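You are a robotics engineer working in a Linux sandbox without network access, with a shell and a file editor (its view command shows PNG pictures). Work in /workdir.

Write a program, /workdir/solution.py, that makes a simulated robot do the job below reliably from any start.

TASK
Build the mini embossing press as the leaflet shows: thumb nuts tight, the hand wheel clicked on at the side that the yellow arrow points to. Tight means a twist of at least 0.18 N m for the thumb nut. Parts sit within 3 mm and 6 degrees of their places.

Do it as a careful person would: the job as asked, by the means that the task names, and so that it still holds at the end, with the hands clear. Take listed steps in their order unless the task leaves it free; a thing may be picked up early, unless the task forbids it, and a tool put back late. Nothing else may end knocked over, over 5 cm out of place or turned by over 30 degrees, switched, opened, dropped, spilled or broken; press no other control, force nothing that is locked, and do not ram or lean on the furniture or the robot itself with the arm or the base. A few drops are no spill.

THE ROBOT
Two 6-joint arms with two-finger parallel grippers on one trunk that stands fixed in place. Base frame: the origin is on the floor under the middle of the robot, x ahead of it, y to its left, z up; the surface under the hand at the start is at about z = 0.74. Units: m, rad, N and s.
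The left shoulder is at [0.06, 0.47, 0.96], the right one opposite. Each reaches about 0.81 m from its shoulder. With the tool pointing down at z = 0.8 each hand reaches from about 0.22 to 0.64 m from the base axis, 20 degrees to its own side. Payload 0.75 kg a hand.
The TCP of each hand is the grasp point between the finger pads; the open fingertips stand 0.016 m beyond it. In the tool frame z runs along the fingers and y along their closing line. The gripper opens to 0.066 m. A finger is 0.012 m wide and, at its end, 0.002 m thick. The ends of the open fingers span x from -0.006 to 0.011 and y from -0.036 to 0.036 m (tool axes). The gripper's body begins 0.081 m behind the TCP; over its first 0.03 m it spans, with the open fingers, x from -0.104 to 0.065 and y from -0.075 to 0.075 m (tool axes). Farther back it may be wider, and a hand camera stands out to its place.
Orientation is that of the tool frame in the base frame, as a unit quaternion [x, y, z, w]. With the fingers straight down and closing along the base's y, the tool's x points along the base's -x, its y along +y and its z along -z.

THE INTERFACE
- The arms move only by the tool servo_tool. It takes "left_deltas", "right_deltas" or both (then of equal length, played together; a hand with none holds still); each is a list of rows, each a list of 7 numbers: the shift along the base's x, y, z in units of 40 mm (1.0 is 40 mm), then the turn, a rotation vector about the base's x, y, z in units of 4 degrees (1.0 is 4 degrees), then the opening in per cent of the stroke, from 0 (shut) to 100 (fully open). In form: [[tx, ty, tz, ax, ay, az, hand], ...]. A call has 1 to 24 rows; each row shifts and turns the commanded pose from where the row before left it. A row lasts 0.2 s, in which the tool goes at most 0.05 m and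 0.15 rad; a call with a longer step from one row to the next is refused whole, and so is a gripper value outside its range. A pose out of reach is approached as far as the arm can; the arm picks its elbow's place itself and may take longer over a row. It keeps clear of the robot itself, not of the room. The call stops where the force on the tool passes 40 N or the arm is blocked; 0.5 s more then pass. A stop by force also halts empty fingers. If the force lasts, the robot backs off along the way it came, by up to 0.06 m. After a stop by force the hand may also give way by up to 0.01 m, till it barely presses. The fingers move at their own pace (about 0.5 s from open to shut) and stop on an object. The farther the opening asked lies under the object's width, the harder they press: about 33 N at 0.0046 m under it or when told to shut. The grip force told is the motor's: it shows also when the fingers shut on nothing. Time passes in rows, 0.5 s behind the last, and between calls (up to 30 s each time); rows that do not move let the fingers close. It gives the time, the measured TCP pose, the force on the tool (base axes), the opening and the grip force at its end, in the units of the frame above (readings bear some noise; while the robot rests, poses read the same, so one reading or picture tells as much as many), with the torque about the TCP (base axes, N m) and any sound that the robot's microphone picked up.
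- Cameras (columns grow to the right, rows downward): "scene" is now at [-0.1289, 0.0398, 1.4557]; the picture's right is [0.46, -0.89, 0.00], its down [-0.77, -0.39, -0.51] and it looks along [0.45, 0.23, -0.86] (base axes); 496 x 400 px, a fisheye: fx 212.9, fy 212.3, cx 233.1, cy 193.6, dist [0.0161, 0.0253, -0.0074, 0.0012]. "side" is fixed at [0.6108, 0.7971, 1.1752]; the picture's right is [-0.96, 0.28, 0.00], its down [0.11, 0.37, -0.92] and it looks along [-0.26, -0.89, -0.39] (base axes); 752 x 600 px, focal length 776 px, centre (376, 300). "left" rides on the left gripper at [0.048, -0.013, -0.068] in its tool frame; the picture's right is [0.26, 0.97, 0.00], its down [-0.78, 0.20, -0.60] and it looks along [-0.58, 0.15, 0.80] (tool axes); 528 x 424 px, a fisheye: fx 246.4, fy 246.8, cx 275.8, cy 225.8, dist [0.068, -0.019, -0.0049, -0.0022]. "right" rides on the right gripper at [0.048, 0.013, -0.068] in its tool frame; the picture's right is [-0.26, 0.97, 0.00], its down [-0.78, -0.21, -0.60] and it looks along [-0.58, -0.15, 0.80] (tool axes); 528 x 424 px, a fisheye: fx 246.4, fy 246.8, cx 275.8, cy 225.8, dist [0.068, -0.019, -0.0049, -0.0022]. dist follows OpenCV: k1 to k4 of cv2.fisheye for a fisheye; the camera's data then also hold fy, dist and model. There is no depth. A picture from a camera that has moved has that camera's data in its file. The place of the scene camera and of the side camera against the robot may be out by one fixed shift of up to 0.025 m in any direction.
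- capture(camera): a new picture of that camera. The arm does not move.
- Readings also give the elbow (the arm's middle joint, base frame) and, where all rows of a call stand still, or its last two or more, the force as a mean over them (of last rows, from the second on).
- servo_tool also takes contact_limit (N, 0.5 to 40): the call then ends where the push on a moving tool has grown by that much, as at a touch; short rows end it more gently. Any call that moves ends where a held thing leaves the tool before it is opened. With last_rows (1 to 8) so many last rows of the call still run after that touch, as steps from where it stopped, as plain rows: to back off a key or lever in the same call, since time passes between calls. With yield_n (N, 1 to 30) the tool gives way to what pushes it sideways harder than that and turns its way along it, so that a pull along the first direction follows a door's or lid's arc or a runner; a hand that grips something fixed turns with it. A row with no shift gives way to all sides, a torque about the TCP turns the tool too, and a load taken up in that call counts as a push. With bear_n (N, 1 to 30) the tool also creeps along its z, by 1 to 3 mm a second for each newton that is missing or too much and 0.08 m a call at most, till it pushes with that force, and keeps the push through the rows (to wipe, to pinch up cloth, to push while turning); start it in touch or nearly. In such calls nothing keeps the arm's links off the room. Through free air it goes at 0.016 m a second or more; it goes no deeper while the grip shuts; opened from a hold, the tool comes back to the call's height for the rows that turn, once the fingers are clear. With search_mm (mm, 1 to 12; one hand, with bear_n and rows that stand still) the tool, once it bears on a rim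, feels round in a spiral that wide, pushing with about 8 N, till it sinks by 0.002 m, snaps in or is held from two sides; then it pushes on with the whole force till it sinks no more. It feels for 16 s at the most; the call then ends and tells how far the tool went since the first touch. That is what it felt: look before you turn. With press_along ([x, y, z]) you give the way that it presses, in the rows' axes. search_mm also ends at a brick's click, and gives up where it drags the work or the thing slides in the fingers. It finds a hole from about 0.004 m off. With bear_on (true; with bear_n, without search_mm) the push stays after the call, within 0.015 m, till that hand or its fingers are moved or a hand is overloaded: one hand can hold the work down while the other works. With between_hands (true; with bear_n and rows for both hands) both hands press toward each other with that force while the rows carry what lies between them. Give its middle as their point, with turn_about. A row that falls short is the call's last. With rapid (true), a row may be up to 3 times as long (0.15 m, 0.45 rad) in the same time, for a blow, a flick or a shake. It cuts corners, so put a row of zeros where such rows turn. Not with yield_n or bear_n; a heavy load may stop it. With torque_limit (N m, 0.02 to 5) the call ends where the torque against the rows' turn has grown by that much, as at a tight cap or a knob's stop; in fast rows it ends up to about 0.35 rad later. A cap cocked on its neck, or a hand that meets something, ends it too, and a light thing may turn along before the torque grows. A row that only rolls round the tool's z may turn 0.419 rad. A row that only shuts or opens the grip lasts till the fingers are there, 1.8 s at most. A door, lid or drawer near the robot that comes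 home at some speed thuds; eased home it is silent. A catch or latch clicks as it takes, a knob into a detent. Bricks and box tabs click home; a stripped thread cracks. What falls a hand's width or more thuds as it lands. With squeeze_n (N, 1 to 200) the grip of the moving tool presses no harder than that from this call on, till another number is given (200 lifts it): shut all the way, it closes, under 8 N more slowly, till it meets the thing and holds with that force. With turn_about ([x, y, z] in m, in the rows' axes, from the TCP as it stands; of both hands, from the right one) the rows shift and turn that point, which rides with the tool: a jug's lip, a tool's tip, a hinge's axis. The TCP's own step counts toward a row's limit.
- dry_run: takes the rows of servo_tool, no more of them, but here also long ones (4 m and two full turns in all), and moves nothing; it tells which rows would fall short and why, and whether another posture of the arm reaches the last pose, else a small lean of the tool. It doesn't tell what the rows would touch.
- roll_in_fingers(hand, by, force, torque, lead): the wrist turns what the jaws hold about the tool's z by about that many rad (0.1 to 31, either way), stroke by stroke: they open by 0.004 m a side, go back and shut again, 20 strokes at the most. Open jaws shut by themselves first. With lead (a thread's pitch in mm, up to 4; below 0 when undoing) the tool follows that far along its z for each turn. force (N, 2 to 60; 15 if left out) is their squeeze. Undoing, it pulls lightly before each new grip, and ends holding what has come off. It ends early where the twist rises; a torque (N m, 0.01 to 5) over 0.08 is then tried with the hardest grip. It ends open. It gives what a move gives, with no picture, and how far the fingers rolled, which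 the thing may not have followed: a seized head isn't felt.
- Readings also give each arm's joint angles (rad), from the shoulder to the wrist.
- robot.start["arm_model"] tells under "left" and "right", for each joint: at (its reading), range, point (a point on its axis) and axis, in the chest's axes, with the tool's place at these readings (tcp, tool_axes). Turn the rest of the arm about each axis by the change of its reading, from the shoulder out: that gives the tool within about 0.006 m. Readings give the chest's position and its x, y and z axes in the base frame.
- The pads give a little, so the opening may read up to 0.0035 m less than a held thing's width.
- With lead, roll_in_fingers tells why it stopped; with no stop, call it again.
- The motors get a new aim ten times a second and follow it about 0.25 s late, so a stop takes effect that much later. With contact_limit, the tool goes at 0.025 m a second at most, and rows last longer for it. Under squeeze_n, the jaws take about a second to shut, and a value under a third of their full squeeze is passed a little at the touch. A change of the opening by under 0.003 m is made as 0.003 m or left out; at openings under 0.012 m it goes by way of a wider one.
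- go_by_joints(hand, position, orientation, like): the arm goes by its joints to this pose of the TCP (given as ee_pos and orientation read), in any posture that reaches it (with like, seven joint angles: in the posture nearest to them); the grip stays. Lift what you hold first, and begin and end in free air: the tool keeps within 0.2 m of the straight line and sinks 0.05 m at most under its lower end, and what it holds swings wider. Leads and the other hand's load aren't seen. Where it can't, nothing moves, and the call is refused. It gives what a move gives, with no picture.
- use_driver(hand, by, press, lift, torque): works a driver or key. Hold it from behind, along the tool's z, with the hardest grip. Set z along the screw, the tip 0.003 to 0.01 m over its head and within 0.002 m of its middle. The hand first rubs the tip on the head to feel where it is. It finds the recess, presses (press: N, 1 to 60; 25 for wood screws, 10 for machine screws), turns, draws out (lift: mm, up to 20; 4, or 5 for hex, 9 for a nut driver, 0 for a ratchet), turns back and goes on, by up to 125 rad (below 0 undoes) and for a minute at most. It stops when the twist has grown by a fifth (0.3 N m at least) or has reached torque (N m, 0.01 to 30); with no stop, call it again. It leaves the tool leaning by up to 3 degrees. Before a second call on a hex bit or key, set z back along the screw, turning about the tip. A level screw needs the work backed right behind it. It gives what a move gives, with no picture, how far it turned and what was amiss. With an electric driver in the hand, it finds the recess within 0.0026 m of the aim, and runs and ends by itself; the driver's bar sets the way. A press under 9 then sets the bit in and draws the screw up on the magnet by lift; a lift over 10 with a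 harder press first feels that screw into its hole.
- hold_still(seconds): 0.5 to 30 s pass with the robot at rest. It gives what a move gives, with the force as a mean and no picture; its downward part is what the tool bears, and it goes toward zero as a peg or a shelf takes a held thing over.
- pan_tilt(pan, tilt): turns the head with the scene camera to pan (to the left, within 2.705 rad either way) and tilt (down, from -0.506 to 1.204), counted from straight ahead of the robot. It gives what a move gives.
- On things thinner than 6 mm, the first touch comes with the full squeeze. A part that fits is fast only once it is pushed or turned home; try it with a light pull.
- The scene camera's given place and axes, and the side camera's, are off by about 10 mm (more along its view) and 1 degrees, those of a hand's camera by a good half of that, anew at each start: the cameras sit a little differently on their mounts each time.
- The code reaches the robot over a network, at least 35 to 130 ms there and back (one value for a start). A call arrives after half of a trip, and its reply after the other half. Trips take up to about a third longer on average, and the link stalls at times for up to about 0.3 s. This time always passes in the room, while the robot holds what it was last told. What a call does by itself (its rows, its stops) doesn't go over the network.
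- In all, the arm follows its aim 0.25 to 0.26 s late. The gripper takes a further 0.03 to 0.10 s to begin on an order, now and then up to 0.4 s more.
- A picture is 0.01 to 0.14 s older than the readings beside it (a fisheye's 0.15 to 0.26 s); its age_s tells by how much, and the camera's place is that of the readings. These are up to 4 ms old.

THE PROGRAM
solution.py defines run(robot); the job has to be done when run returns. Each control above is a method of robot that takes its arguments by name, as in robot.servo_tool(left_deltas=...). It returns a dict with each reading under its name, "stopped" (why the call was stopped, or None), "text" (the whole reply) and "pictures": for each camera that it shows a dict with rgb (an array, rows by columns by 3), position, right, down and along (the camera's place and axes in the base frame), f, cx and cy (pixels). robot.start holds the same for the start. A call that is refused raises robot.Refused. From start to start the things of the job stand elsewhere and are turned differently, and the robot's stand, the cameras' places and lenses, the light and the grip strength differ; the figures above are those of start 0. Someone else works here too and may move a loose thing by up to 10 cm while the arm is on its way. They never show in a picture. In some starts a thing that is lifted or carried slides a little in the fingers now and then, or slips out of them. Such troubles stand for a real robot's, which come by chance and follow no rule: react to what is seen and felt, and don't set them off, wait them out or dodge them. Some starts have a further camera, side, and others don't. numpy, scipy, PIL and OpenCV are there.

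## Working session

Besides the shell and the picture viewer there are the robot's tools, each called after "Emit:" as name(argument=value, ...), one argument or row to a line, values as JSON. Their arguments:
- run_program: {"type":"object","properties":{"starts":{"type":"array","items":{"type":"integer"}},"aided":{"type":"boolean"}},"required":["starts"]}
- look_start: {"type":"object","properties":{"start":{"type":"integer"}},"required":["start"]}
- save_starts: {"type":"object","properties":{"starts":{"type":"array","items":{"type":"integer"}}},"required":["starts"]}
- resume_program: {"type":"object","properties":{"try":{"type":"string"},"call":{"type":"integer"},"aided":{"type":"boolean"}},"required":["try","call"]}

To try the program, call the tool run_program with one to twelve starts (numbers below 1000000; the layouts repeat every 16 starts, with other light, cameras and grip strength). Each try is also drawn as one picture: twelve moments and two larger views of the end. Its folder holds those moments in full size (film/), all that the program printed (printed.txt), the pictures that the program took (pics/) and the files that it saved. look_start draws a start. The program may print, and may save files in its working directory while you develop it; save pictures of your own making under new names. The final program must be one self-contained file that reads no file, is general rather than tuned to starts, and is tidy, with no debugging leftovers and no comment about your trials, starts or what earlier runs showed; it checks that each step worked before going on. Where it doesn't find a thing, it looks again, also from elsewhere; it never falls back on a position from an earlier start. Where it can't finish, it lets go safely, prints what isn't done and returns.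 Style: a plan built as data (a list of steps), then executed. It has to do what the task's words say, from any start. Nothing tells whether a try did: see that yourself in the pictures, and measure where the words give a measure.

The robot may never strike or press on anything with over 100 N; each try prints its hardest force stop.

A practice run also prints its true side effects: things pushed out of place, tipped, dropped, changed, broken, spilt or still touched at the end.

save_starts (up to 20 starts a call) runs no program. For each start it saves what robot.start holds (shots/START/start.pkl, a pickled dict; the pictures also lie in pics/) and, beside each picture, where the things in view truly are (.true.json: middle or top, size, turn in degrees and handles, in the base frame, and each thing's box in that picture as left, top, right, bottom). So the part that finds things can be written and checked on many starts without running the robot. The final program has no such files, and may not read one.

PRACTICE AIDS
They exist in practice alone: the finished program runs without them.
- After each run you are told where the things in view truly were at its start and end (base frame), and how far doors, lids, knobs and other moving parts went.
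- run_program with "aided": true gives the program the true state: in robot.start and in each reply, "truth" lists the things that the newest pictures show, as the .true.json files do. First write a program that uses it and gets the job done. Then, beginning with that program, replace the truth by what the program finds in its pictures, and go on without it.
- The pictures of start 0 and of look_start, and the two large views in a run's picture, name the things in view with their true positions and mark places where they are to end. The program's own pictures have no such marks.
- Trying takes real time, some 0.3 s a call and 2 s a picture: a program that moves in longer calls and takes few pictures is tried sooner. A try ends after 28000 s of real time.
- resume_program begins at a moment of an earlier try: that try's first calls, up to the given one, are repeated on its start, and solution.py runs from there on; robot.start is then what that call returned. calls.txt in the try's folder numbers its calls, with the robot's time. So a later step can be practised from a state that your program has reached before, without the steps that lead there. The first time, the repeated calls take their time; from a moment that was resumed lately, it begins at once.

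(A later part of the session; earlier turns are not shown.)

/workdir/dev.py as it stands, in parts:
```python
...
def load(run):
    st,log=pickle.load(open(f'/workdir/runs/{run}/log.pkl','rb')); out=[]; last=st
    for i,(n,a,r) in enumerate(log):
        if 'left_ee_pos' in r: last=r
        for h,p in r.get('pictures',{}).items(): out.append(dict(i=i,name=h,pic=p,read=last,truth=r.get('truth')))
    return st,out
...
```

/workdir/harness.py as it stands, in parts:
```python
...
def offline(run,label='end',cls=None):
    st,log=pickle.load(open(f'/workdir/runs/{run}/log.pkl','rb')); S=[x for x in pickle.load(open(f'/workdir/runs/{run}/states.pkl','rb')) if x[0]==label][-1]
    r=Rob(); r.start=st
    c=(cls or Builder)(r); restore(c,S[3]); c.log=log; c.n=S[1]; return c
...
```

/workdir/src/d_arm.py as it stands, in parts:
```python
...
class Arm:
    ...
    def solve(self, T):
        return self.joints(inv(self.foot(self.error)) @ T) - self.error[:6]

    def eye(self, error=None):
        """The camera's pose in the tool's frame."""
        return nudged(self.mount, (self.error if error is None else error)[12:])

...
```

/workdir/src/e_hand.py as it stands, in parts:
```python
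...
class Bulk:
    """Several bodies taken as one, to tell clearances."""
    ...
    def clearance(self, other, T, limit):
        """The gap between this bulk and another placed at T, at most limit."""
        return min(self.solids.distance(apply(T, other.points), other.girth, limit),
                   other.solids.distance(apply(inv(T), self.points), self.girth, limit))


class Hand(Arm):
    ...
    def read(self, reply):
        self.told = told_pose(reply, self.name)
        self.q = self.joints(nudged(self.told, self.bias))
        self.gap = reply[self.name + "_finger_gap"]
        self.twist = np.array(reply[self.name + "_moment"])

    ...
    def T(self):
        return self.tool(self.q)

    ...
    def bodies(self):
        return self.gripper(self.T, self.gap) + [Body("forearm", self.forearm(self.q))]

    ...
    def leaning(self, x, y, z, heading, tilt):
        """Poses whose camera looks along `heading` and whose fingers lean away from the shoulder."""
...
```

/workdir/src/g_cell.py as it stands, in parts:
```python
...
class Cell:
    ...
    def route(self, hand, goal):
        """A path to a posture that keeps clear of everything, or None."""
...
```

```bash
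cd /workdir && cat src/k_fit.py src/l_press.py src/m_plan.py
```

```text
# ---------------------------------------------------------------- fitting parts into the press

HOVER = 14 * MM
SKIM = 2.5 * MM


class Fitter(Handler):
    """Lines a held part up with its seat, with both hand cameras, and slides it home."""

    def seat(self, step, height=0.0):
        """The pose of a step's part, this far out from its seat."""
        return self.base.T @ pose(np.array(step.place) * MM + step.out * height)

    def outward(self, step):
        return self.base.T[:3, :3] @ step.out

    def tool_for(self, hand, step, height):
        grasp = hand.grasp
        if step.action == "screw_on":
            grasp = pose(grasp[:3, 3], turn_to(grasp[:3, 2], -Z) @ grasp[:3, :3])
        return self.seat(step, height) @ inv(grasp)

    def offset(self, part, step):
        """How far a part is from its seat: shift and turn, in the press's axes."""
        return between(inv(self.base.T) @ self.seat(step), inv(self.base.T) @ part.T)

    def height(self, part, step):
        return self.offset(part, step)[:3] @ step.out

    def post_observer(self, hand, part, tools):
        """Bring the other hand's camera to where it sees a part, clear of this hand at these tool poses."""
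        other, lookouts = self.other(hand), self.lookouts[self.other(hand)]
        swept = Bulk([body for T in tools for body in hand.gripper(T, OPEN)]
                     + [Body("forearm", hand.forearm(q)) for q in map(hand.solve, tools) if np.isfinite(q).all()])
        hiders = Solids.joined([body.solids() for body in hand.gripper(tools[0], hand.gap) + self.base.riders])
        distance, margin = lookouts.sight(np.array([part.middle(), self.base.T[:3, 3]]))
        sights = unit(part.middle() - lookouts.cameras[:, :3, 3])
        across = np.linalg.norm(cross(sights, unit(part.middle() - (tools[0] @ hand.eye())[:3, 3])), axis=1)
        merit = np.clip(margin[:, 0] / 0.25, 0, 1) * np.clip(0.3 + margin[:, 1] / 0.3, 0, 1) * across / distance[:, 0]
        shortlist = np.argsort(-merit)[:800:4]
        shown = [(hiders.hit(lookouts.cameras[k, :3, 3], part.hull()[::4]) > 1).mean() for k in shortlist]
        for k in shortlist[np.argsort(-merit[shortlist] * shown)]:
            q = lookouts.q[k]
            arm = Bulk(other.gripper(other.tool(q), OPEN) + [Body("forearm", other.forearm(q))])
            if swept.clearance(arm, np.eye(4), 0.03) >= 0.03:
                other.opening = OPEN
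                path = self.route(other, q)
                if path:
                    self.follow(other, path, 2)
                    note("  observer", round(distance[k, 0], 3), round(across[k], 2), margin[k])
                    return other
        self.park(other)
        return None

    def measure(self, hand, part, observer, reaches=(6, 4, 3, 2)):
        """Fit the press and a part to the hands' pictures, as the working hand has them."""
        views = [self.snap(arm) for arm in (hand, observer) if arm]
        views[-1].info = sigmas(2 * MM, 0.5 * DEG)
        press = [self.base] + self.base.riders
        before = part.T, self.base.T
        self.base.loosen(2 * MM, 0.7 * DEG)
        part.loosen(1.5 * MM, 2 * DEG)
        sightings = fit(views, press + [part], [self.base, part] + views[1:], reaches, self.things)
        note("  measure", np.array([match([s for s in sightings if s.view is v], b) for v in views for b in (self.base, part)]), between(before[0], part.T)[:3] / MM, between(before[0], part.T)[3:] / DEG, between(before[1], self.base.T)[:3] / MM)
        if hand.load:
            hand.grasp = inv(hand.T) @ part.T
        if match(sightings, part) < SEEN:
            raise Missing("the " + part.kind + " is not where it should be")

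    def astray(self, part, step):
        """By what share of the play the part's leading points would miss their guides."""
        tips = np.array(step.tips) * MM
        miss = apply(inv(self.seat(step)) @ part.T, tips) - tips
        return np.linalg.norm(miss - np.outer(miss @ step.out, step.out), axis=1).max() / (step.play * MM)

    def line_up(self, hand, step, aside):
        """Swoop down to just over the mouth until the readings say that the part will go in."""
        goal = shifted(self.tool_for(hand, step, step.travel * MM + SKIM), aside)
        for attempt in range(8):
            self.lead(hand, hand.swoop(shifted(goal, self.outward(step) * 9 * MM), goal), 2)
            miss = self.astray(Body(step.kind, shifted(hand.load.T, -aside)), step)
            note("   swoop", round(miss, 2), self.offset(hand.load, step)[:3] / MM, self.offset(hand.load, step)[3:] / DEG)
            if miss < 0.55 + 0.1 * attempt and abs(self.height(hand.load, step) - step.travel * MM - SKIM) < 2 * MM:
                hand.want = hand.q
                return
            hand.want = hand.q + (hand.want - hand.q) * (0.35 if attempt else 0)

    def advance(self, hand, step, height, speed):
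        """Lead the part to this height over its seat. Tells how far it has stayed short of that."""
        self.lean(hand, self.tool_for(hand, step, height), speed)
        note("  advance", round(height / MM, 1), self.offset(hand.load, step)[:3] / MM, self.offset(hand.load, step)[3:] / DEG)
        return self.height(hand.load, step) - height

    def dip(self, hand, step, depth):
        """Go straight on by this much."""
        self.lean(hand, shifted(hand.tool(hand.want), -self.outward(step) * depth), 2.5 * MM)
        note("   dip", self.offset(hand.load, step)[:3] / MM, self.offset(hand.load, step)[3:] / DEG)

    def wiggle(self, hand, step, height, size):
        """Bear on the part towards this height and work it to and fro, all round."""
        goal, out = self.tool_for(hand, step, height), self.outward(step)
        petals = [rot(out * turn) @ self.base.T[:3, 0] * size * np.sin(3 * turn) for turn in np.linspace(0, np.pi, 19)]
        self.lead(hand, hand.line(hand.tool(hand.want), goal, 4 * MM) + [hand.solve(shifted(goal, v)) for v in petals], 2)
        note("   wiggle", self.offset(hand.load, step)[:3] / MM, self.offset(hand.load, step)[3:] / DEG)

    def work_down(self, hand, step, observer, end, tries):
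        """Lead a part along its guides, wiggling it where it catches. Tells whether it has got there."""
        catches = 0
        while self.height(hand.load, step) > end + 3 * MM:
            start = self.height(hand.load, step)
            stride = 6 * MM if start > (step.travel - step.ledge - 4) * MM else 14 * MM
            if self.advance(hand, step, max(start - stride, end), 4 * MM) > 3 * MM:
                caught = self.height(hand.load, step)
                self.wiggle(hand, step, max(caught - 6 * MM, end - 2 * MM), (3 + catches % 3) * MM)
                if self.height(hand.load, step) > max(caught - 2.5 * MM, end + 3 * MM):
                    catches += 1
                    self.advance(hand, step, caught + 2 * MM, 4 * MM)
                    self.measure(hand, hand.load, observer)
                    if catches == tries:
                        return False
        return True

    def enter(self, hand, step, observer):
        """Peck at the mouth, each time a little elsewhere, until the part is on its guides; then lead it in."""
        mouth, out = step.travel * MM, self.outward(step)
        for attempt in range(24):
            aside = rot(out * 2.4 * attempt) @ self.base.T[:3, 0] * step.play * MM * min(attempt // 2 * 0.2, 1.2)
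            self.line_up(hand, step, aside)
            self.dip(hand, step, self.height(hand.load, step) - mouth + 5 * MM)
            if self.height(hand.load, step) < mouth - 2 * MM:
                self.measure(hand, hand.load, observer)
                note("  entered", attempt, self.offset(hand.load, step)[:3] / MM, self.offset(hand.load, step)[3:] / DEG)
                if self.height(hand.load, step) < mouth - 2 * MM and self.work_down(hand, step, observer, step.drop * MM, 6):
                    return
            self.advance(hand, step, mouth + 6 * MM, 4 * MM)
            self.measure(hand, hand.load, observer)
        raise Trouble("the " + step.kind + " does not go in")

    def hover(self, hand, step, rolls=(0,)):
        """Bring the held part before its seat, and measure it there. Returns the hand that looks on, if any."""
        part, mouth = hand.load, step.travel * MM
        self.travel(hand, hand.solve(self.tool_for(hand, step, mouth + HOVER)))
        self.check_load(hand)
        tools = [self.tool_for(hand, step, height) @ pose(R=about(2, roll)) for height in (mouth + HOVER, 0) for roll in rolls]
        observer = self.post_observer(hand, Body(step.kind, self.seat(step, mouth)), tools + [backed(tools[-1], BACK_OFF)])
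        self.measure(hand, part, observer, (12, 8, 5, 3, 2))
        self.bring(hand, self.tool_for(hand, step, mouth + 7 * MM), tries=1)
        self.measure(hand, part, observer)
        return observer

    def slide_home(self, hop, step):
        hand, part = hop.hand, hop.source.part
        observer = self.hover(hand, step)
        self.enter(hand, step, observer)
        self.let_go(hand, hop.leave_opening)
        part.T = self.seat(step)
        self.measure(hand, part, observer, (10, 6, 4, 3, 2))
        note("  seated", self.offset(part, step)[:3] / MM, self.offset(part, step)[3:] / DEG)
        part.T = self.seat(step)
        part.ride(self.base)
# ---------------------------------------------------------------- moving the press, and fastening

UPRIGHT_REACH = 0.56
WRIST_TURN = 2.6
PLATE = np.array([86, 68]) * MM


class Mechanic(Fitter):

    def loose(self, *kinds):
        return [thing for thing in self.things
                if thing.kind in (kinds or GRIPS) and thing is not self.base and not thing.carrier]

    def best_stand(self):
        """The shift that best brings all studs within reach of an upright hand, and the parts in its way."""
        board, = self.known("board")
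        shifts = ground([-0.18, -0.18], [0.03, 0.18], 0)[1::2, 1::2].reshape(-1, 3)
        studs = apply(self.base.T, np.c_[STUDS, np.zeros(4)] * MM) + shifts[:, None]
        spans = np.array([np.linalg.norm((studs - hand.foot(hand.error)[:3] @ np.r_[hand.shoulder, 1])[..., :2], axis=-1)
                          for hand in self.hands])
        cost = 6 * np.maximum(spans.min(0).max(1) - UPRIGHT_REACH, 0) + 0.5 * spans.mean(2).max(0) \
            + 0.3 * np.linalg.norm(shifts, axis=1) + 0.04 * shifts.any(1)
        corners = apply(self.base.T, np.array([(i * PLATE[0], j * PLATE[1], 0) for i in SIDES for j in SIDES]))
        cost[(np.abs(apply(inv(board.T), corners + shifts[:, None])[..., :2]) > [0.16, 0.33]).any((1, 2))] += 1
        way = (np.linspace(0, 1, 8)[:, None, None] * shifts @ self.base.T[:3, :3])[..., None, :2]
        blocks = {}
        for thing in self.loose() + self.known("cradles"):
            gaps = (np.abs(apply(inv(self.base.T), thing.hull()[::3])[:, :2] - way) - PLATE).max(-1).min(-1)
            blocks[thing] = gaps.min(0) < np.minimum(gaps[0] - 2 * MM, 20 * MM)
            cost += blocks[thing] * dict(nut=0.04, block=0.06, bed=0.08).get(thing.kind, 1)
        best = cost.argmin()
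        return shifts[best], [thing for thing, blocked in blocks.items() if blocked[best]]

    def find_press(self, hand, doubt):
        """Fit the press to a new picture."""
        before = self.base.T
        sightings = fit([self.snap(hand)], [self.base] + self.base.riders, [self.base.loosen(doubt, 2 * DEG)],
                        (14, 9, 5, 3, 2), self.things)
        note("  press", round(match(sightings), 2), between(before, self.base.T)[:3] / MM, between(before, self.base.T)[3:] / DEG)
        if match(sightings) < SEEN:
            self.base.put(before)
            raise Missing("the press is not where it was")

    def draw_near(self, step):
        """Slide the press towards the arms, after clearing its way."""
        shift, blockers = self.best_stand()
        note("DRAW", shift, [b.kind for b in blockers], round(self.robot.t), len(self.robot.log))
        ghosts = [Body("base", shifted(self.base.T, shift * share)) for share in (0.5, 1)]
        for part in blockers:
            hops, _ = plan_hops(self, resting_spots(self, part, ghosts))
            self.take(hops[0])
            self.set_down(hops[0])
        if np.linalg.norm(shift) < 5 * MM:
            return
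        spot = Spot(self, self.base, self.base.T, 0 * Z).charge(Spot(self, self.base, shifted(self.base.T, shift), 0 * Z).cost)
        hops, _ = cheapest_chain([[spot], [spot]], 12.0)
        if not hops:
            raise Trouble("no way to grip the base")
        hand = hops[0].hand
        self.pinch(hops[0])
        start, grasp = hand.T, inv(hand.T) @ self.base.T
        for _ in range(12):
            left = (start[:3, 3] + shift - hand.T[:3, 3]) * [1, 1, 0.5]
            note("  drag", left / MM, between(hand.T, hand.tool(hand.want))[:3] / MM, between(start, hand.T)[3:] / DEG)
            if np.linalg.norm(left) < 6 * MM or apart(hand.T, hand.tool(hand.want))[0] > 0.09:
                break
            self.lean(hand, shifted(hand.tool(hand.want), unit(left) * np.clip(np.linalg.norm(left), 0.01, 0.04)), 6 * MM)
        self.play({hand: hand.easing()}, 2)
        self.base.put(levelled(hand.T @ grasp, self.base.T[2, 3]))
        hand.want = hand.q
        self.let_go(hand, hops[0].take_opening)
        self.find_press(hand, 5 * MM)

    def start_thread(self, hand, step, observer):
        """Set the nut on its stud and turn it by most of a turn, until it holds against a light pull."""
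        mouth = step.travel * MM
        for attempt in range(8):
            self.line_up(hand, step, rot(Z * 2.4 * attempt) @ X * 0.15 * MM * attempt)
            self.dip(hand, step, self.height(hand.load, step) - mouth + 4 * MM)
            self.roll(hand, 2 * WRIST_TURN)
            note("  rolled", self.offset(hand.load, step)[:3] / MM, hand.twist)
            low = hand.T
            self.lean(hand, shifted(low, 9 * MM * Z), 3 * MM)
            note("  pulled", self.offset(hand.load, step)[:3] / MM)
            if hand.T[2, 3] < low[2, 3] + 3 * MM:
                return
            self.roll(hand, -2 * WRIST_TURN)
            self.measure(hand, hand.load, observer)
        raise Trouble("the nut does not take the thread")

    def roll(self, hand, turn):
        """Turn the tool about its own axis."""
        self.lead(hand, [hand.want + np.r_[np.zeros(5), hand.sense * turn * share] for share in eased(abs(turn) / 0.13)])

    def screw_on(self, hop, step):
        hand, nut = hop.hand, hop.source.part
        wrist = hand.solve(self.tool_for(hand, step, 0))[5]
        hand.grasp = hand.grasp @ pose(R=about(2, -WRIST_TURN - hand.sense * wrist))
        hand.carry()
        observer = self.hover(hand, step, np.arange(0, 6, 0.7))
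        self.start_thread(hand, step, observer)
        self.play({hand: hand.easing()}, 2)
        hand.load = None
        self.set_fingers(hand, 34 * MM)
        hand.want = hand.q
        self.roll(hand, -WRIST_TURN)
        for _ in range(4):
            self.measure(hand, nut, observer)
            note("  nut at", self.offset(nut, step)[:3] / MM, self.offset(nut, step)[3:] / DEG)
            upright = turn_to(hand.T[:3, 2], -self.outward(step)) @ hand.T[:3, :3]
            self.bring(hand, pose(self.seat(step, self.height(nut, step) + 12 * MM)[:3, 3], upright), tolerance=ROUGH / 2)
            reply = self.command("roll_in_fingers", hand=hand.name, by=31, force=20, torque=0.3, lead=1)
            hand.forget_aim()
            hand.opening = hand.gap
            note("  ROLL", reply["text"].split("\n")[0], [l for l in reply["text"].split("\n") if not l.startswith(("left", "right", "t:", "chest", "head"))])
            nut.T = self.seat(step, inv(self.seat(step))[2] @ hand.T[:, 3] - 12 * MM)
            if "twist" in reply["text"]:
                break
        self.let_go(hand, 40 * MM)
        self.measure(hand, nut, observer)
        note("  seated", self.offset(nut, step)[:3] / MM, self.offset(nut, step)[3:] / DEG)
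        nut.ride(self.base)

    def click_on(self, hop, step):
        hand, wheel = hop.hand, hop.source.part
        observer = self.hover(hand, step)
        self.enter(hand, step, observer)
        for push in range(8):
            self.dip(hand, step, 8 * MM)
            self.measure(hand, wheel, observer)
            note("  pushed", self.offset(wheel, step)[:3] / MM, self.offset(wheel, step)[3:] / DEG, self.robot.log[-3][2][hand.name + "_wrist_force"])
            if "click" in self.robot.log[-3][2]["text"]:
                break
        self.let_go(hand, hop.leave_opening)
        self.measure(hand, wheel, observer)
        note("  seated", self.offset(wheel, step)[:3] / MM, self.offset(wheel, step)[3:] / DEG)
        wheel.ride(self.base)
# ---------------------------------------------------------------- the plan

# A step names what to do and with which part. Then, in mm and in the press's frame: the part's seat, the length
# of its way in, the height from which it may slide home by itself, its leading points, the play they have
# at the mouth, how much farther in a second mouth lies, and the direction in which the part would come out.
Step = collections.namedtuple("Step", "action kind place travel drop tips play ledge out",
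                              defaults=[None] * 6 + [0, Z])
FRAME_TIPS, ROLLER_TIPS = [(-27, 0, 0), (27, 0, 0)], [(0, -38, 0), (0, 38, 0)]

PLAN = [
    Step("draw_near", "base"),
    *(Step("slide_home", "frame", (0, y, 0), 95.3, 0, FRAME_TIPS, 1.1, 7.5) for y in (-48, 48)),
    Step("slide_home", "rubber", (0, 0, 20), 63.5, 2, ROLLER_TIPS, 1.2),
    *(Step("slide_home", "bed", (x, 0, 0), 16, 8, [(-16, 0, 0), (16, 0, 0)], 1.1) for x in (49, -49)),
    *(Step("slide_home", "block", (0, y, 38.2), 52, 8, [(0, -10, -10), (0, 10, -10)], 0.7, 4) for y in (-48, 48)),
    Step("slide_home", "steel", (0, 0, 56.4), 27.1, 0, ROLLER_TIPS, 1.2),
    Step("slide_home", "bridge", (0, 0, 80), 15.5, 0, [(x, y, 0) for x, y in STUDS], 1.1, 7.5),
    *(Step("screw_on", "nut", (x, y, 95.3), 7.3, 7.3, [(0, 0, -7.3)], 1.0) for x, y in STUDS),
    Step("click_on", "wheel", (0, -64, 56.4), 12.2, 5, [(0, 0, 0)], 1.0, 0, -Y),
]


class Builder(Mechanic):

    def targets(self, step):
        lift = self.outward(step) * ((step.travel - step.drop) * MM + HOVER)
        spots = [Spot(self, part, self.seat(step, step.drop * MM), lift) for part in self.loose(step.kind)]
        if step.action == "screw_on":
            return [spot.charge(np.where(spot.tools[..., 2, 2] < -0.999, 0, np.inf)) for spot in spots]
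        return spots

    def perform(self, step):
        if step.place is None:
            return getattr(self, step.action)(step)
        while True:
            hops, cost = plan_hops(self, self.targets(step))
            note("STEP", step.kind, step.place, [hop.hand.name for hop in hops or []], round(cost, 2), round(self.robot.t), len(self.robot.log))
            if not hops:
                raise Trouble("no way to bring the " + step.kind + " to its place")
            self.take(hops[0])
            if len(hops) == 1:
                return getattr(self, step.action)(hops[0], step)
            self.set_down(hops[0])
```

```bash
cd /workdir && ls runs runs/015_start11 && cat dev.py && cat t37.py && cat t27.py && cut -c1-170 runs/015_start11/notes.txt | sed -n 1,140p
```

```text
runs:
002_start7
003_start0
004_start10
005_start10
006_start10
007_start10
008_start10
008_start11
008_start3
008_start5
009_start0
009_start11
009_start13
009_start14
009_start15
009_start2
009_start3
009_start4
009_start5
009_start6
009_start7
009_start8
010_start0
010_start11
010_start15
010_start2
011_start0
011_start11
011_start15
012_start11
012_start3
013_start0
013_start11
013_start15
014_start0
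014_start11
014_start7
014_start8
015_start0
015_start11
015_start13
015_start15
015_start8

runs/015_start11:
calls.txt
film
film.png
log.pkl
notes.txt
pics
printed.txt
solution.py
states.pkl
# development helpers
import pickle, time, glob, sys, json, os
for f in sorted(glob.glob('/workdir/src/*.py')):
    if os.path.basename(f)[0] in os.environ.get('MODS','abcdefghijklmnop'): exec(compile(open(f).read(),f,'exec'))
np.set_printoptions(precision=2,suppress=True,linewidth=200)
from PIL import Image
def load(run):
    st,log=pickle.load(open(f'/workdir/runs/{run}/log.pkl','rb')); out=[]; last=st
    for i,(n,a,r) in enumerate(log):
        if 'left_ee_pos' in r: last=r
        for h,p in r.get('pictures',{}).items(): out.append(dict(i=i,name=h,pic=p,read=last,truth=r.get('truth')))
    return st,out
def draw(view,sightings,scale=2,box=None,flip=True):
    im=cv2.resize(view.image.astype(np.uint8),None,fx=scale,fy=scale,interpolation=cv2.INTER_CUBIC)
    def P(u): return tuple(int(round(v)) for v in ((u+0.5)*scale-0.5)*16)
    for s in sightings:
        if s.view is not view or s.body is None or not len(s.k): continue
        e=s.errors()[0]; U=view.project(apply(s.body.T,s.place))
        for u,f,w,r in zip(U,s.found,s.strength,e):
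            ok=abs(r)<1.2 and w>0.3
            cv2.circle(im,P(u),int(16*scale*0.28),(0,255,0) if ok else (255,0,0),-1,cv2.LINE_AA,4)
    if box is not None:
        (x,y),h=box; x,y,h=int(x*scale),int(y*scale),int(h*scale); im=cv2.copyMakeBorder(im,h*2,h*2,h*2,h*2,cv2.BORDER_CONSTANT)[max(y+h,0):y+3*h,max(x+h,0):x+3*h]
    return np.ascontiguousarray(im[::-1,::-1]) if flip else im
def mont(ims,cols,out,size=None,labels=None):
    if size: ims=[cv2.resize(i,(size,int(size*i.shape[0]/i.shape[1])),interpolation=cv2.INTER_AREA) for i in ims]
    h=max(i.shape[0] for i in ims); w=max(i.shape[1] for i in ims); W=np.zeros((h*((len(ims)+cols-1)//cols),w*cols,3),np.uint8)
    for n,i in enumerate(ims):
        i=i.copy()
        if labels: cv2.putText(i,str(labels[n]),(3,14),0,0.45,(255,255,0),1,cv2.LINE_AA)
        W[n//cols*h:n//cols*h+i.shape[0],n%cols*w:n%cols*w+i.shape[1]]=i
    Image.fromarray(W).save(out)
def zoom(view,body,sightings,size=390,margin=1.15):
    U=view.project(apply(body.T,body.shape.hull)); U=U[view.valid[view.cell(U)]]
    if not len(U): return np.zeros((size,size,3),np.uint8)
    c=(U.min(0)+U.max(0))/2; h=max((U.max(0)-U.min(0)).max()/2*margin,20)
    return cv2.resize(draw(view,sightings,max(2,int(np.ceil(size/2/h))),(c,h)),(size,size),interpolation=cv2.INTER_AREA)
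def greymask(v):
    s=cv2.GaussianBlur(v.image,(0,0),1.5)+4
    g=(np.abs(np.log(s[...,0]/s[...,2])-0.08)<0.2)&(np.abs(np.log(s[...,1]/s[...,2]))<0.15)&(s.mean(2)>60)
    return cv2.erode(g.astype(np.uint8),np.ones((5,5)))>0
STARTS=(0,2,3,4,5,6,7,8,11,13,14,15)
def survey(s):
    st,P=load(f'009_start{s}'); H={h:Hand(st,h) for h in HANDS}; V=[]
    for p in P:
        h=H[p['name']]; h.read(p['read']); V.append(View(p['pic'],h)); V[-1].gap=h.gap
    return st,H,V
NAMES={'side frame':'frame','bearing block':'block','feed bed':'bed','rubber roller':'rubber','steel roller':'steel','top bridge':'bridge','thumb nut':'nut','hand wheel':'wheel','grey project board':'board','press base':'base'}
def score(ss):
    a=np.sum([s.support() for s in ss]+[(0,0,0)],0); return a[0]/(a[1]+1e-9),a[0]
def gripper(T,gap,name):
    M=np.diag([1.,-1,1,1]); f=pose(Y*gap/2)
    return [Body('finger',T@f),Body('finger',T@M@f),Body('palm',T if name=='left' else T@M)]
def hide(v,grow=1*MM):
    v.hiders=[b.solids(grow) for b in gripper(v.arm.tool(v.q),v.gap,v.arm.name)[:2]]
def calibrated(s):
    st,H,V=survey(s); E,B=pickle.load(open(f'/workdir/cal/{s}.pkl','rb'))
    for h,e in zip(H.values(),E): h.error=e
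    for v in V: v.T=v.arm.camera(v.q); hide(v)
    return st,H,V,[Body(k,T,sigmas(2*MM,.1)) for k,T in B]
def bestviews(V,b,B,n): return sorted(V,key=lambda v:-Edges(v,b,B).k.size/np.linalg.norm(v.T[:3,3]-b.middle())**2)[:n]

def whiten(H,V,board):
    rng=np.random.default_rng(0); pts=apply(board.T,np.c_[rng.uniform(-.15,.15,1500),rng.uniform(-.32,.32,1500),np.zeros(1500)])
    for h in H.values():
        c=np.concatenate([v.smooth[v.cell(v.project(pts[v.sees(pts)]))] for v in V if v.arm is h]); h.grey=np.median(c,0)
    for v in V: v.sort_colours(v.arm.grey)
def chart(series,title='',w=250,h=170):
    im=np.full((h,w,3),255,np.uint8); al=np.concatenate([np.ravel(s) for s in series]); lo,hi=np.nanmin(al),np.nanmax(al); hi+=1e-9
    y=lambda v:h-8-(v-lo)/(hi-lo)*(h-26)
    if lo<0<hi: cv2.line(im,(0,int(y(0))),(w,int(y(0))),(190,190,190))
    for s,c in zip(series,[(0,0,255),(230,120,0),(0,160,0),(200,0,200),(0,0,0),(0,180,180)]):
        cv2.polylines(im,[np.c_[np.linspace(4,w-4,len(s)),y(np.array(s))].astype(np.int32)],False,c,1,cv2.LINE_AA)
    cv2.putText(im,f'{title} {lo:.1f}..{hi:.1f}',(3,12),0,0.4,(0,0,0),1,cv2.LINE_AA); cv2.rectangle(im,(0,0),(w-1,h-1),(0,0,0)); return im
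exec(open('/workdir/harness.py').read().replace("if __name__!='dev' else None","if 0 else None"))
from dev import *
def lastviews(c,n=2):
    V=[]; last=None
    for i,e in enumerate(c.log[:c.n]):
        if e is None: continue
        k,a,r=e
        if k=='capture' and a['camera'] in HANDS: V.append((i,a['camera'],r['pictures'][a['camera']]))
    out=[]
    for i,name,p in V[-n:]:
        h=c.hands[HANDS.index(name)]; v=View(p,h); v.gap=h.gap; hide(v); out.append(v)
    return out
if __name__=='__main__':
    ims=[]
    for run in sys.argv[1:]:
        c=offline(run); h=[h for h in c.hands if h.load][0]; part=h.load; V=lastviews(c)
        V[1].info=sigmas(2*MM,.5*DEG); c.base.loosen(2*MM,.7*DEG); part.loosen(3*MM,4*DEG)
        S=fit(V,[c.base,part],[c.base,part,V[1]],(6,4,3,2),c.things); print(run,c.offset(part,PLAN[0])*[1e3,1e3,1e3,57.3,57.3,57.3])
        for v in V:
            u=v.project(apply(c.base.T,np.array([0,-.048,.1]))); ims.append(cv2.resize(draw(v,S,6,(u,60)),(480,480),interpolation=cv2.INTER_AREA))
    mont(ims,2,'v/a.png')
from dev import *
def cell_of(s):
    st,H,V,B=calibrated(s); c=Builder.__new__(Builder); c.hands=list(H.values()); c.furniture=Body('furniture',np.eye(4)); c.things=B
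    if not c.known('cradles'): c.things.append(Body('cradles',c.known('board')[0].T))
    c.base=c.known('base')[0]
    return c
tl=lambda U:int(angle(U[:3,2],-Z)/DEG)
def show(ch,cost): return 'NONE' if not ch else '+'.join(f"{h.hand.name[0]}{tl(h.source.T@h.take)}>{tl(h.target.T@h.leave)}" for h in ch)+f' {cost:.1f}'
if __name__=='__main__':
  for s in map(int,sys.argv[1:]):
    c=cell_of(s); out=[]
    for step in PLAN:
        t=time.time()
        if step.action=='draw_near':
            sh,bl=c.best_stand()
            for b in bl:
                ch,cost=plan_hops(c,resting_spots(c,b,[Body('base',shifted(c.base.T,sh*k)) for k in (.5,1)])); out.append('clear '+b.kind+' '+show(ch,cost))
                if ch: b.T=ch[-1].target.T
            sp=Spot(c,c.base,c.base.T,0*Z).charge(Spot(c,c.base,shifted(c.base.T,sh),0*Z).cost); ch,cost=cheapest_chain([[sp],[sp]],12.); c.base.put(shifted(c.base.T,sh)); out.append(f'DRAW{np.round(sh[:2]*1000).astype(int)}'+show(ch,cost)+f' [{time.time()-t:.0f}s]'); continue
        if not c.loose(step.kind): continue
        ch,cost=plan_hops(c,c.targets(step))
        out.append(step.kind[:3]+':'+show(ch,cost)+(f' [{time.time()-t:.0f}s]' if time.time()-t>8 else ''))
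        b=ch[0].source.part if ch else c.loose(step.kind)[0]; b.T=c.seat(step); b.ride(c.base)
    print(s,c.base.T[:2,3],'|'.join(out),flush=True)
MARK 0 49 126.4 cpu 55 15:05
DRAW [-0.02  0.    0.  ] [] 126 49
  locate base 0.91 [-0.23 -0.05  0.86] [-0.   -0.01 -0.02]
   trim [-0.65  0.67  0.31] [ 0.26 -0.24  0.13]
  locate base 0.91 [-0.22  0.1  -0.63] [ 0.02  0.05 -0.03]
   trim [ 0.01 -0.55 -1.4 ] [-0.47  0.21 -0.08]
   trim [ 1.31 -0.22  0.72] [-0.46 -0.11 -0.24]
   trim [1.19 1.86 3.05] [ 0.26 -0.19  0.08]
  gap 39.800000000000004 40.0
  drag [-16.   0.   0.] [0. 0. 0.] [0. 0. 0.]
  drag [-11.09   3.4   -0.13] [-11.09   3.4   -0.25] [ 0.58 -0.56  0.09]
  drag [-4.88  5.39 -0.18] [-15.97   8.79  -0.48] [ 0.51 -0.63 -0.71]
  drag [-3.37  4.88 -0.37] [-21.17  15.69  -1.1 ] [ 0.04 -0.63 -1.2 ]
  press 0.92 [0.82 1.1  0.38] [ 0.05 -0.09  1.34]
MARK 1 66 184.3 cpu 57 15:06
STEP frame (0, -48, 0) ['right'] 0.37 184 66
  locate frame 0.95 [-1.14  0.48 -0.34] [0.63 0.55 0.04]
   trim [0.35 0.02 0.7 ] [ 0.01  0.16 -0.  ]
  locate frame 0.81 [ 0.09  1.49 -0.05] [ 1.02  0.18 -0.02]
   trim [ 0.15  0.68 -0.25] [-0.12 -0.24 -0.04]
  gap 17.4 18.2
  locate frame 0.78 [0.83 3.31 0.21] [ 2.06 -0.56 -0.12]
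  locate frame 0.74 [0.38 0.03 0.  ] [ 0.05 -0.37 -0.01]
  observer 0.213 0.9 [0.33 0.23]
  measure [0.94 0.76 0.89 0.86] [-0.34 -0.17  0.55] [-0.08  0.25  0.1 ] [ 0.3   0.82 -1.82]
   trim [-0.74  0.7   0.94] [-0.02 -0.12  0.03]
  measure [0.93 0.76 0.89 0.75] [ 0.03  0.05 -0.11] [ 0.05 -0.01 -0.01] [-0.22 -0.35  0.65]
   swoop 0.96 [-0.54 -0.88 96.92] [-0.26  0.24 -0.06]
   swoop 0.37 [ 0.28  0.26 99.28] [ 0.3  -0.22  0.07]
   dip [ 2.78  1.7  96.04] [ 0.37 -0.79  0.34]
  advance 101.3 [ -0.97  -0.65 101.01] [-0.09  0.11  0.21]
  measure [0.93 0.77 0.89 0.79] [-1.03 -0.09 -0.35] [-0.06  1.03  0.46] [0.04 0.19 0.15]
   swoop 0.74 [-0.71 -0.34 97.81] [-0.19  0.22 -0.1 ]
   swoop 0.35 [ 0.1  -0.37 96.78] [ 0.26  0.11 -0.  ]
   dip [ 1.91  1.63 95.95] [ 0.42 -0.46  0.4 ]
  advance 101.3 [ -0.59  -0.15 101.29] [-0.1  -0.14  0.04]
  measure [0.94 0.77 0.89 0.81] [-0.84 -0.17  0.01] [-0.1   0.64  0.1 ] [ 0.2  -0.3  -0.24]
   swoop 1.03 [-0.17  0.87 99.15] [-0.03 -0.15  0.07]
   swoop 0.97 [-0.98 -0.56 96.59] [-0.03  0.21  0.06]
   swoop 0.52 [ 0.41 -0.63 98.31] [ 0.11 -0.04 -0.02]
   dip [ 3.13  0.74 96.43] [ 0.29 -0.72  0.28]
  advance 101.3 [ -0.49  -1.18 100.45] [-0.37  0.07 -0.01]
  measure [0.94 0.75 0.9  0.84] [-0.86 -0.21 -0.27] [-0.15  0.92  0.03] [-0.21  0.19  0.38]
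   swoop 0.27 [-0.   -0.05 97.98] [-0.25  0.04  0.09]
   dip [ 2.45  1.62 96.07] [-0.01 -0.77  0.64]
  advance 101.3 [ -1.07  -0.51 101.11] [ 0.02  0.03 -0.09]
  measure [0.93 0.74 0.89 0.87] [-0.95 -0.24 -0.42] [-0.19  1.02 -0.07] [ 0.17  0.02 -0.12]
   swoop 0.83 [-0.29  0.76 97.38] [ 0.14 -0.18  0.14]
   swoop 0.93 [-0.96 -0.79 97.62] [ 0.14  0.17 -0.34]
   swoop 1.44 [-1.05 -1.48 97.15] [-0.38  0.07 -0.11]
   swoop 0.93 [-0.75  0.71 98.28] [0.2  0.07 0.38]
   swoop 0.24 [-0.35 -0.24 98.43] [ 0.22  0.17 -0.21]
   dip [ 2.6   1.17 95.5 ] [ 0.37 -0.64  0.21]
  advance 101.3 [ -0.53  -0.75 100.74] [-0.05 -0.29 -0.02]
  measure [0.94 0.72 0.89 0.91] [-1.01 -0.5  -0.28] [-0.36  0.99  0.01] [0.03 0.26 0.07]
   swoop 1.06 [-0.2  -1.23 96.06] [-0.09  0.01 -0.03]
   swoop 1.0 [ 0.87  0.64 98.43] [-0.04 -0.13  0.22]
   swoop 0.37 [ 0.69 -0.48 98.18] [ 0.02 -0.24  0.  ]
   dip [ 2.25  0.95 95.99] [ 0.05 -0.69  0.38]
  advance 101.3 [ -1.47   0.25 101.34] [0.1  0.11 0.13]
  measure [0.95 0.67 0.89 0.93] [-0.4  -0.64 -0.2 ] [-0.51  0.4  -0.06] [-0.05 -0.35 -0.27]
   swoop 0.78 [-1.02  0.54 97.76] [-0.17  0.1  -0.08]
   swoop 1.01 [-0.24  1.72 97.43] [ 0.41  0.21 -0.06]
   swoop 1.01 [-0.6  -0.35 97.81] [-0.17 -0.01 -0.08]
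   swoop 0.54 [-0.07  0.13 96.67] [-0.12 -0.14  0.17]
   dip [-0.03  0.69 91.1 ] [-0.   -0.24  0.21]
  measure [0.94 0.68 0.9  0.95] [ 0.1  -1.4  -0.08] [-1.06 -0.06 -0.1 ] [-0.23 -0.25  0.08]
  entered 6 [-0.08 -0.51 90.97] [-1.14 -0.29  0.04]
  advance 85.0 [ 0.34  1.02 87.81] [-0.28 -0.24  0.13]
  advance 81.8 [ 0.36  2.12 87.12] [-0.03 -0.45  0.55]
   wiggle [-0.4   1.21 81.03] [ 0.12 -0.08 -0.  ]
  advance 67.0 [ 0.48  0.86 67.62] [ 0.27 -0.18 -0.07]
  advance 53.6 [ 0.29  1.08 54.55] [ 0.29 -0.15 -0.05]
  advance 40.5 [ 0.4   0.88 41.16] [ 0.16 -0.11  0.05]
  advance 27.2 [ 0.38  0.79 27.47] [ 0.18 -0.07  0.06]
  advance 13.5 [ 0.16  0.8  13.88] [ 0.19 -0.02  0.08]
  advance 0.0 [0.53 0.71 0.12] [ 0.2  -0.08  0.09]
  measure [0.91 0.71 0.89 0.81] [0.51 2.95 0.92] [ 1.76 -0.05 -0.01] [-0.07  0.23  1.21]
  seated [ 0.58  2.71 -0.25] [ 1.7  -0.05 -0.04]
MARK 2 144 335.5 cpu 62 15:10
STEP frame (0, 48, 0) ['left'] 0.85 336 144
  locate frame 0.9 [ 0.35 -0.29 -1.32] [-0.51  0.27 -0.25]
   trim [1.26 1.57 0.77] [ 0.06  0.17 -0.3 ]
   trim [-1.05 -0.1   0.56] [-0.39  0.33 -0.13]
  locate frame 0.82 [ 0.15 -1.79 -0.03] [-1.21 -0.23  0.24]
   trim [ 0.55 -0.64 -0.49] [-0.15  0.03 -0.08]
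  gap 17.4 18.2
  locate frame 0.71 [-0.39 -2.43  0.66] [-1.25  0.25 -0.06]
  locate frame 0.82 [ 0.39 -1.1  -0.13] [-0.82 -0.16 -0.02]
  measure [0.86 0.81] [-0.2  -0.06  0.09] [-0.07  0.13 -0.05] [ 0.49 -0.19 -0.48]
   trim [-20.8  -12.28  -5.62] [ 1.76  1.24 -2.66]
  measure [0.86 0.82] [-0.03 -0.04  0.02] [-0.04  0.01 -0.01] [-0.01  0.    0.07]
   swoop 23.17 [ 21.48  12.52 108.63] [-1.75 -1.2   2.67]
   swoop 23.13 [ 21.48  12.42 108.63] [-1.75 -1.2   2.67]
   swoop 23.04 [ 21.47  12.27 108.63] [-1.86 -1.2   2.62]
   swoop 23.04 [ 21.47  12.27 108.63] [-1.86 -1.2   2.62]
   swoop 23.04 [ 21.47  12.27 108.63] [-1.86 -1.2   2.62]
   swoop 23.13 [ 21.48  12.42 108.63] [-1.75 -1.2   2.67]
   swoop 23.13 [ 21.48  12.42 108.63] [-1.75 -1.2   2.67]
   swoop 23.13 [ 21.48  12.42 108.63] [-1.75 -1.2   2.67]
   dip [ 23.19   7.8  104.93] [-4.44 -2.12  4.03]
  advance 101.3 [ 20.54   9.84 103.76] [-4.17 -1.47  4.29]
  measure [0.9  0.82] [ 0.15  0.01 -0.07] [-0.   -0.08  0.04] [-0.9   1.09  0.02]
   swoop 21.95 [ 21.1    9.93 103.31] [-4.05 -1.45  4.1 ]
   swoop 22.01 [ 21.1   10.07 103.4 ] [-3.9  -1.45  4.04]
   swoop 21.94 [ 20.89  10.32 103.44] [-3.74 -1.35  3.99]
   swoop 21.97 [ 20.98  10.31 103.48] [-3.65 -1.45  3.78]
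   swoop 21.97 [ 20.98  10.31 103.48] [-3.65 -1.45  3.78]
   swoop 21.95 [ 20.82  10.56 103.49] [-3.49 -1.3   3.73]
   swoop 21.87 [ 20.81  10.42 103.5 ] [-3.6  -1.29  3.68]
   swoop 21.95 [ 20.82  10.56 103.49] [-3.49 -1.3   3.73]
   dip [ 21.96   8.64 102.53] [-4.75 -1.96  4.5 ]
  advance 101.3 [ 18.9   10.9  102.01] [-4.4  -1.44  4.29]
  measure [0.92 0.82] [-0.21  0.08  0.02] [ 0.05  0.14 -0.05] [ 0.47 -0.67  0.15]
   swoop 20.66 [ 18.31  11.49 101.98] [-4.12 -1.23  3.95]
   swoop 20.65 [ 18.21  11.63 101.97] [-3.97 -1.23  3.89]
   swoop 20.71 [ 18.21  11.73 101.87] [-3.97 -1.23  3.89]
   swoop 20.68 [ 18.2   11.73 101.87] [-3.92 -1.23  3.79]
   swoop 20.7 [ 18.11  11.88 101.87] [-3.82 -1.23  3.84]
   swoop 20.75 [ 18.11  11.97 101.87] [-3.82 -1.23  3.84]
   swoop 20.65 [ 17.99  11.97 101.86] [-3.77 -1.23  3.73]
   swoop 20.7 [ 17.99  12.07 101.86] [-3.77 -1.23  3.73]
   dip [ 19.6   10.67 102.01] [-4.43 -1.99  4.03]
  advance 101.3 [ 6.61 25.06 99.14] [-2.51  0.51 -0.43]
  measure [0.92 0.79] [ 0.06  0.03 -0.09] [ 0.01  0.   -0.02] [ 0.32 -0.32 -0.81]
   swoop 23.64 [-18.44  15.89  91.03] [ 1.88  0.94 -5.6 ]
   swoop 49.44 [-12.85  50.76  83.44] [ 2.11  3.86 -4.89]
   swoop 93.33 [-14.96  99.15  77.59] [ 1.4   5.   -5.61]
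   swoop 191.98 [-20.94 205.09  61.97] [  2.59   9.75 -11.62]
   swoop 400.8 [  6.87 431.33  40.9 ] [  7.96  17.06 -22.54]
   swoop 697.0 [212.02 728.47  37.43] [19.68 22.19 17.38]
   swoop 644.99 [395.23 585.12  52.55] [28.15  0.89 10.05]
   swoop 450.74 [340.82 355.59  73.17] [  4.08 -23.46  -4.84]
   dip [330.57 358.22  54.07] [  8.58 -21.19  -9.99]
  measure [0.   0.79] [-0.2   0.01 -0.17] [-0.13  0.15  0.08] [0. 0. 0.]
  entered 3 [330.51 358.27  54.06] [  8.4  -21.09  -9.99]
  advance 40.1 [257.03 273.32  51.39] [  3.21 -20.23 -28.96]
   wiggle [255.55 274.99  47.93] [  3.51 -20.24 -28.84]
  advance 33.9 [258.15 277.64  52.52] [  3.3  -19.64 -27.47]
   wiggle [255.54 275.27  47.58] [  3.7  -20.33 -28.99]
```

View /workdir/start0/pics/000_side.png

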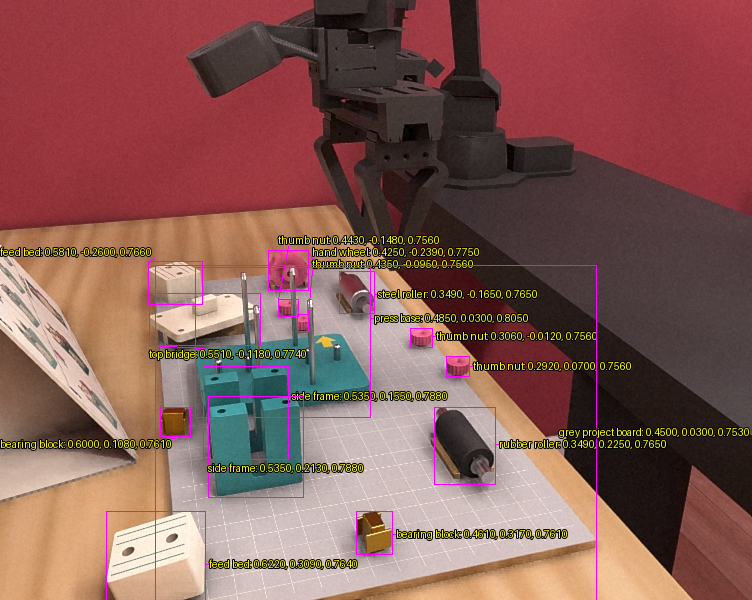

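```bash
cd /workdir && cat > t40.py <<'E'
from dev import *
st,log=pickle.load(open('runs/015_start11/log.pkl','rb'))
for i in range(152,168):
    n,a,r=log[i]
    t=[l for l in r['text'].split('\n') if not l.startswith(("left", "right", "t:", "chest", "head"))]
    print(i,n,r.get('stopped'),np.array(r.get('left_ee_pos',[0]))*1000,r.get('left_joint angles'),r.get('left_wrist_force'),np.array(r.get('right_ee_pos',[0]))*1000,t[:2] if n!='capture' else '')
print(st['arm_model']['left']['range'])
E
OMP_NUM_THREADS=1 python t40.py | cut -c1-420
```

```text
152 capture None [0] None None [0] 
153 servo_tool None [419.2 -55.9 935.7] [1.196, 0.93, 0.0, 0.712, -0.826, 1.29, -1.726] [-3.7, 17.6, -1.8] [ 376.1 -175.1  876.8] []
154 capture None [0] None None [0] 
155 capture None [0] None None [0] 
156 servo_tool None [419.  -57.1 935.7] [1.196, 0.935, 0.0, 0.703, -0.824, 1.293, -1.724] [0.9, 3.7, 1.2] [ 375.7 -176.   877. ] []
157 servo_tool None [419.  -57.1 935.7] [1.196, 0.935, 0.0, 0.703, -0.824, 1.293, -1.724] [1.1, 3.8, 0.7] [ 375.7 -176.   877. ] []
158 capture None [0] None None [0] 
159 servo_tool None [418.9 -57.1 935.7] [1.196, 0.935, 0.0, 0.703, -0.824, 1.293, -1.724] [1.2, 3.5, 1.8] [ 375.7 -176.1  877. ] []
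160 servo_tool None [418.9 -57.2 935.7] [1.196, 0.935, 0.0, 0.703, -0.824, 1.293, -1.724] [0.7, 4.8, 1.2] [ 375.7 -176.1  876.9] []
161 servo_tool None [418.9 -57.2 935.7] [1.196, 0.935, 0.0, 0.703, -0.824, 1.293, -1.724] [1.0, 4.1, 1.5] [ 375.6 -176.1  876.9] []
162 servo_tool None [418.9 -57.2 935.7] [1.196, 0.935, 0.0, 0.703, -0.824, 1.293, -1.724] [1.7, 3.2, 1.8] [ 375.6 -176.1  876.9] []
163 servo_tool None [418.9 -57.2 935.7] [1.196, 0.935, 0.0, 0.703, -0.824, 1.293, -1.724] [0.5, 3.1, 1.2] [ 375.6 -176.1  876.9] []
164 servo_tool None [418.9 -57.2 935.7] [1.196, 0.935, 0.0, 0.702, -0.824, 1.293, -1.724] [-1.4, 10.4, -0.1] [ 375.6 -176.1  877. ] []
165 servo_tool None [418.9 -57.2 935.7] [1.196, 0.935, 0.0, 0.702, -0.824, 1.293, -1.724] [-0.6, 9.6, -0.3] [ 375.7 -176.1  877. ] []
166 servo_tool None [418.9 -57.2 935.7] [1.196, 0.937, 0.0, 0.702, -0.824, 1.293, -1.724] [-0.7, 9.2, -0.8] [ 375.7 -176.2  877. ] []
167 servo_tool None [419.6 -59.5 931.4] [1.197, 0.937, 0.0, 0.723, -0.843, 1.265, -1.653] [4.8, -8.2, 8.0] [ 376.4 -178.9  875.7] []
[[-3.05433, 3.05433], [-1.81514, 1.22173], [0.0, 0.0], [0.03491, 3.10669], [-3.05433, 3.05433], [-1.8326, 2.19911], [-3.05433, 3.05433]]
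```

```bash
cd /workdir && cat > t41.py <<'E'
from dev import *
c=offline('015_start11',2)
L,R=c.hands
for i in (151,153,156,164,167):
    r=c.log[i][2]
    if 'left_ee_pos' not in r: continue
    for h in c.hands: h.read(r)
    A=L.bodies(); B=R.bodies()
    print(i,[[round(Bulk([a]).clearance(Bulk([b]),np.eye(4),0.1)*1000) for b in B] for a in A], L.T[:3,2],R.T[:3,2],L.T[:3,0],R.T[:3,0])
home=R.solve(R.leaning(0.33,-0.38,1.0,0.4,0))
r=c.log[153][2]
for h in c.hands: h.read(r)
print(c.route(R,home) is None)
E
OMP_NUM_THREADS=1 python t41.py | cut -c1-420; ls runs/015_start11/film; sed -n 145,170p runs/015_start11/calls.txt | cut -c1-150
```

```text
151 [[100, 100, 100, 100], [100, 100, 100, 100], [100, 100, 88, 100], [100, 100, 100, 100]] [ 0.74 -0.01 -0.67] [ 0.49  0.02 -0.87] [0.67 0.03 0.74] [ 0.87 -0.01  0.49]
153 [[82, 21, 3, 67], [100, 53, 46, 100], [56, 17, 4, 9], [100, 69, 17, 15]] [ 0.76  0.04 -0.65] [ 0.49  0.02 -0.87] [0.65 0.03 0.76] [0.87 0.   0.49]
156 [[82, 20, 3, 67], [100, 53, 46, 100], [55, 17, 3, 8], [100, 70, 17, 15]] [ 0.76  0.04 -0.65] [ 0.48  0.02 -0.87] [0.65 0.03 0.76] [0.87 0.   0.48]
164 [[82, 20, 3, 67], [100, 53, 46, 100], [55, 17, 3, 8], [100, 70, 17, 15]] [ 0.76  0.04 -0.65] [ 0.48  0.02 -0.87] [0.65 0.03 0.76] [0.87 0.   0.48]
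167 [[81, 20, 2, 67], [100, 54, 46, 100], [52, 16, 2, 9], [100, 69, 16, 17]] [ 0.77  0.03 -0.64] [ 0.48  0.01 -0.88] [0.63 0.08 0.77] [0.88 0.   0.48]
True
00_0s.png
01_37s.png
02_70s.png
03_122s.png
04_216s.png
05_306s.png
06_399s.png
07_561s.png
08_781s.png
09_1018s.png
10_1132s.png
11_1262s.png
145 339.9 s servo_tool
146 340.0 s capture
147 341.7 s servo_tool
148 343.5 s servo_tool
149 343.6 s capture
150 345.6 s servo_tool
151 346.8 s servo_tool
152 348.6 s servo_tool
153 348.7 s capture
154 351.1 s servo_tool
155 351.2 s capture
156 378.8 s capture
157 379.9 s servo_tool
158 380.7 s servo_tool
159 380.8 s capture
160 381.8 s servo_tool
161 382.6 s servo_tool
162 383.4 s servo_tool
163 384.2 s servo_tool
164 385.1 s servo_tool
165 386.0 s servo_tool
166 386.8 s servo_tool
167 387.6 s servo_tool
168 390.6 s servo_tool
169 392.0 s servo_tool
170 392.1 s capture
```

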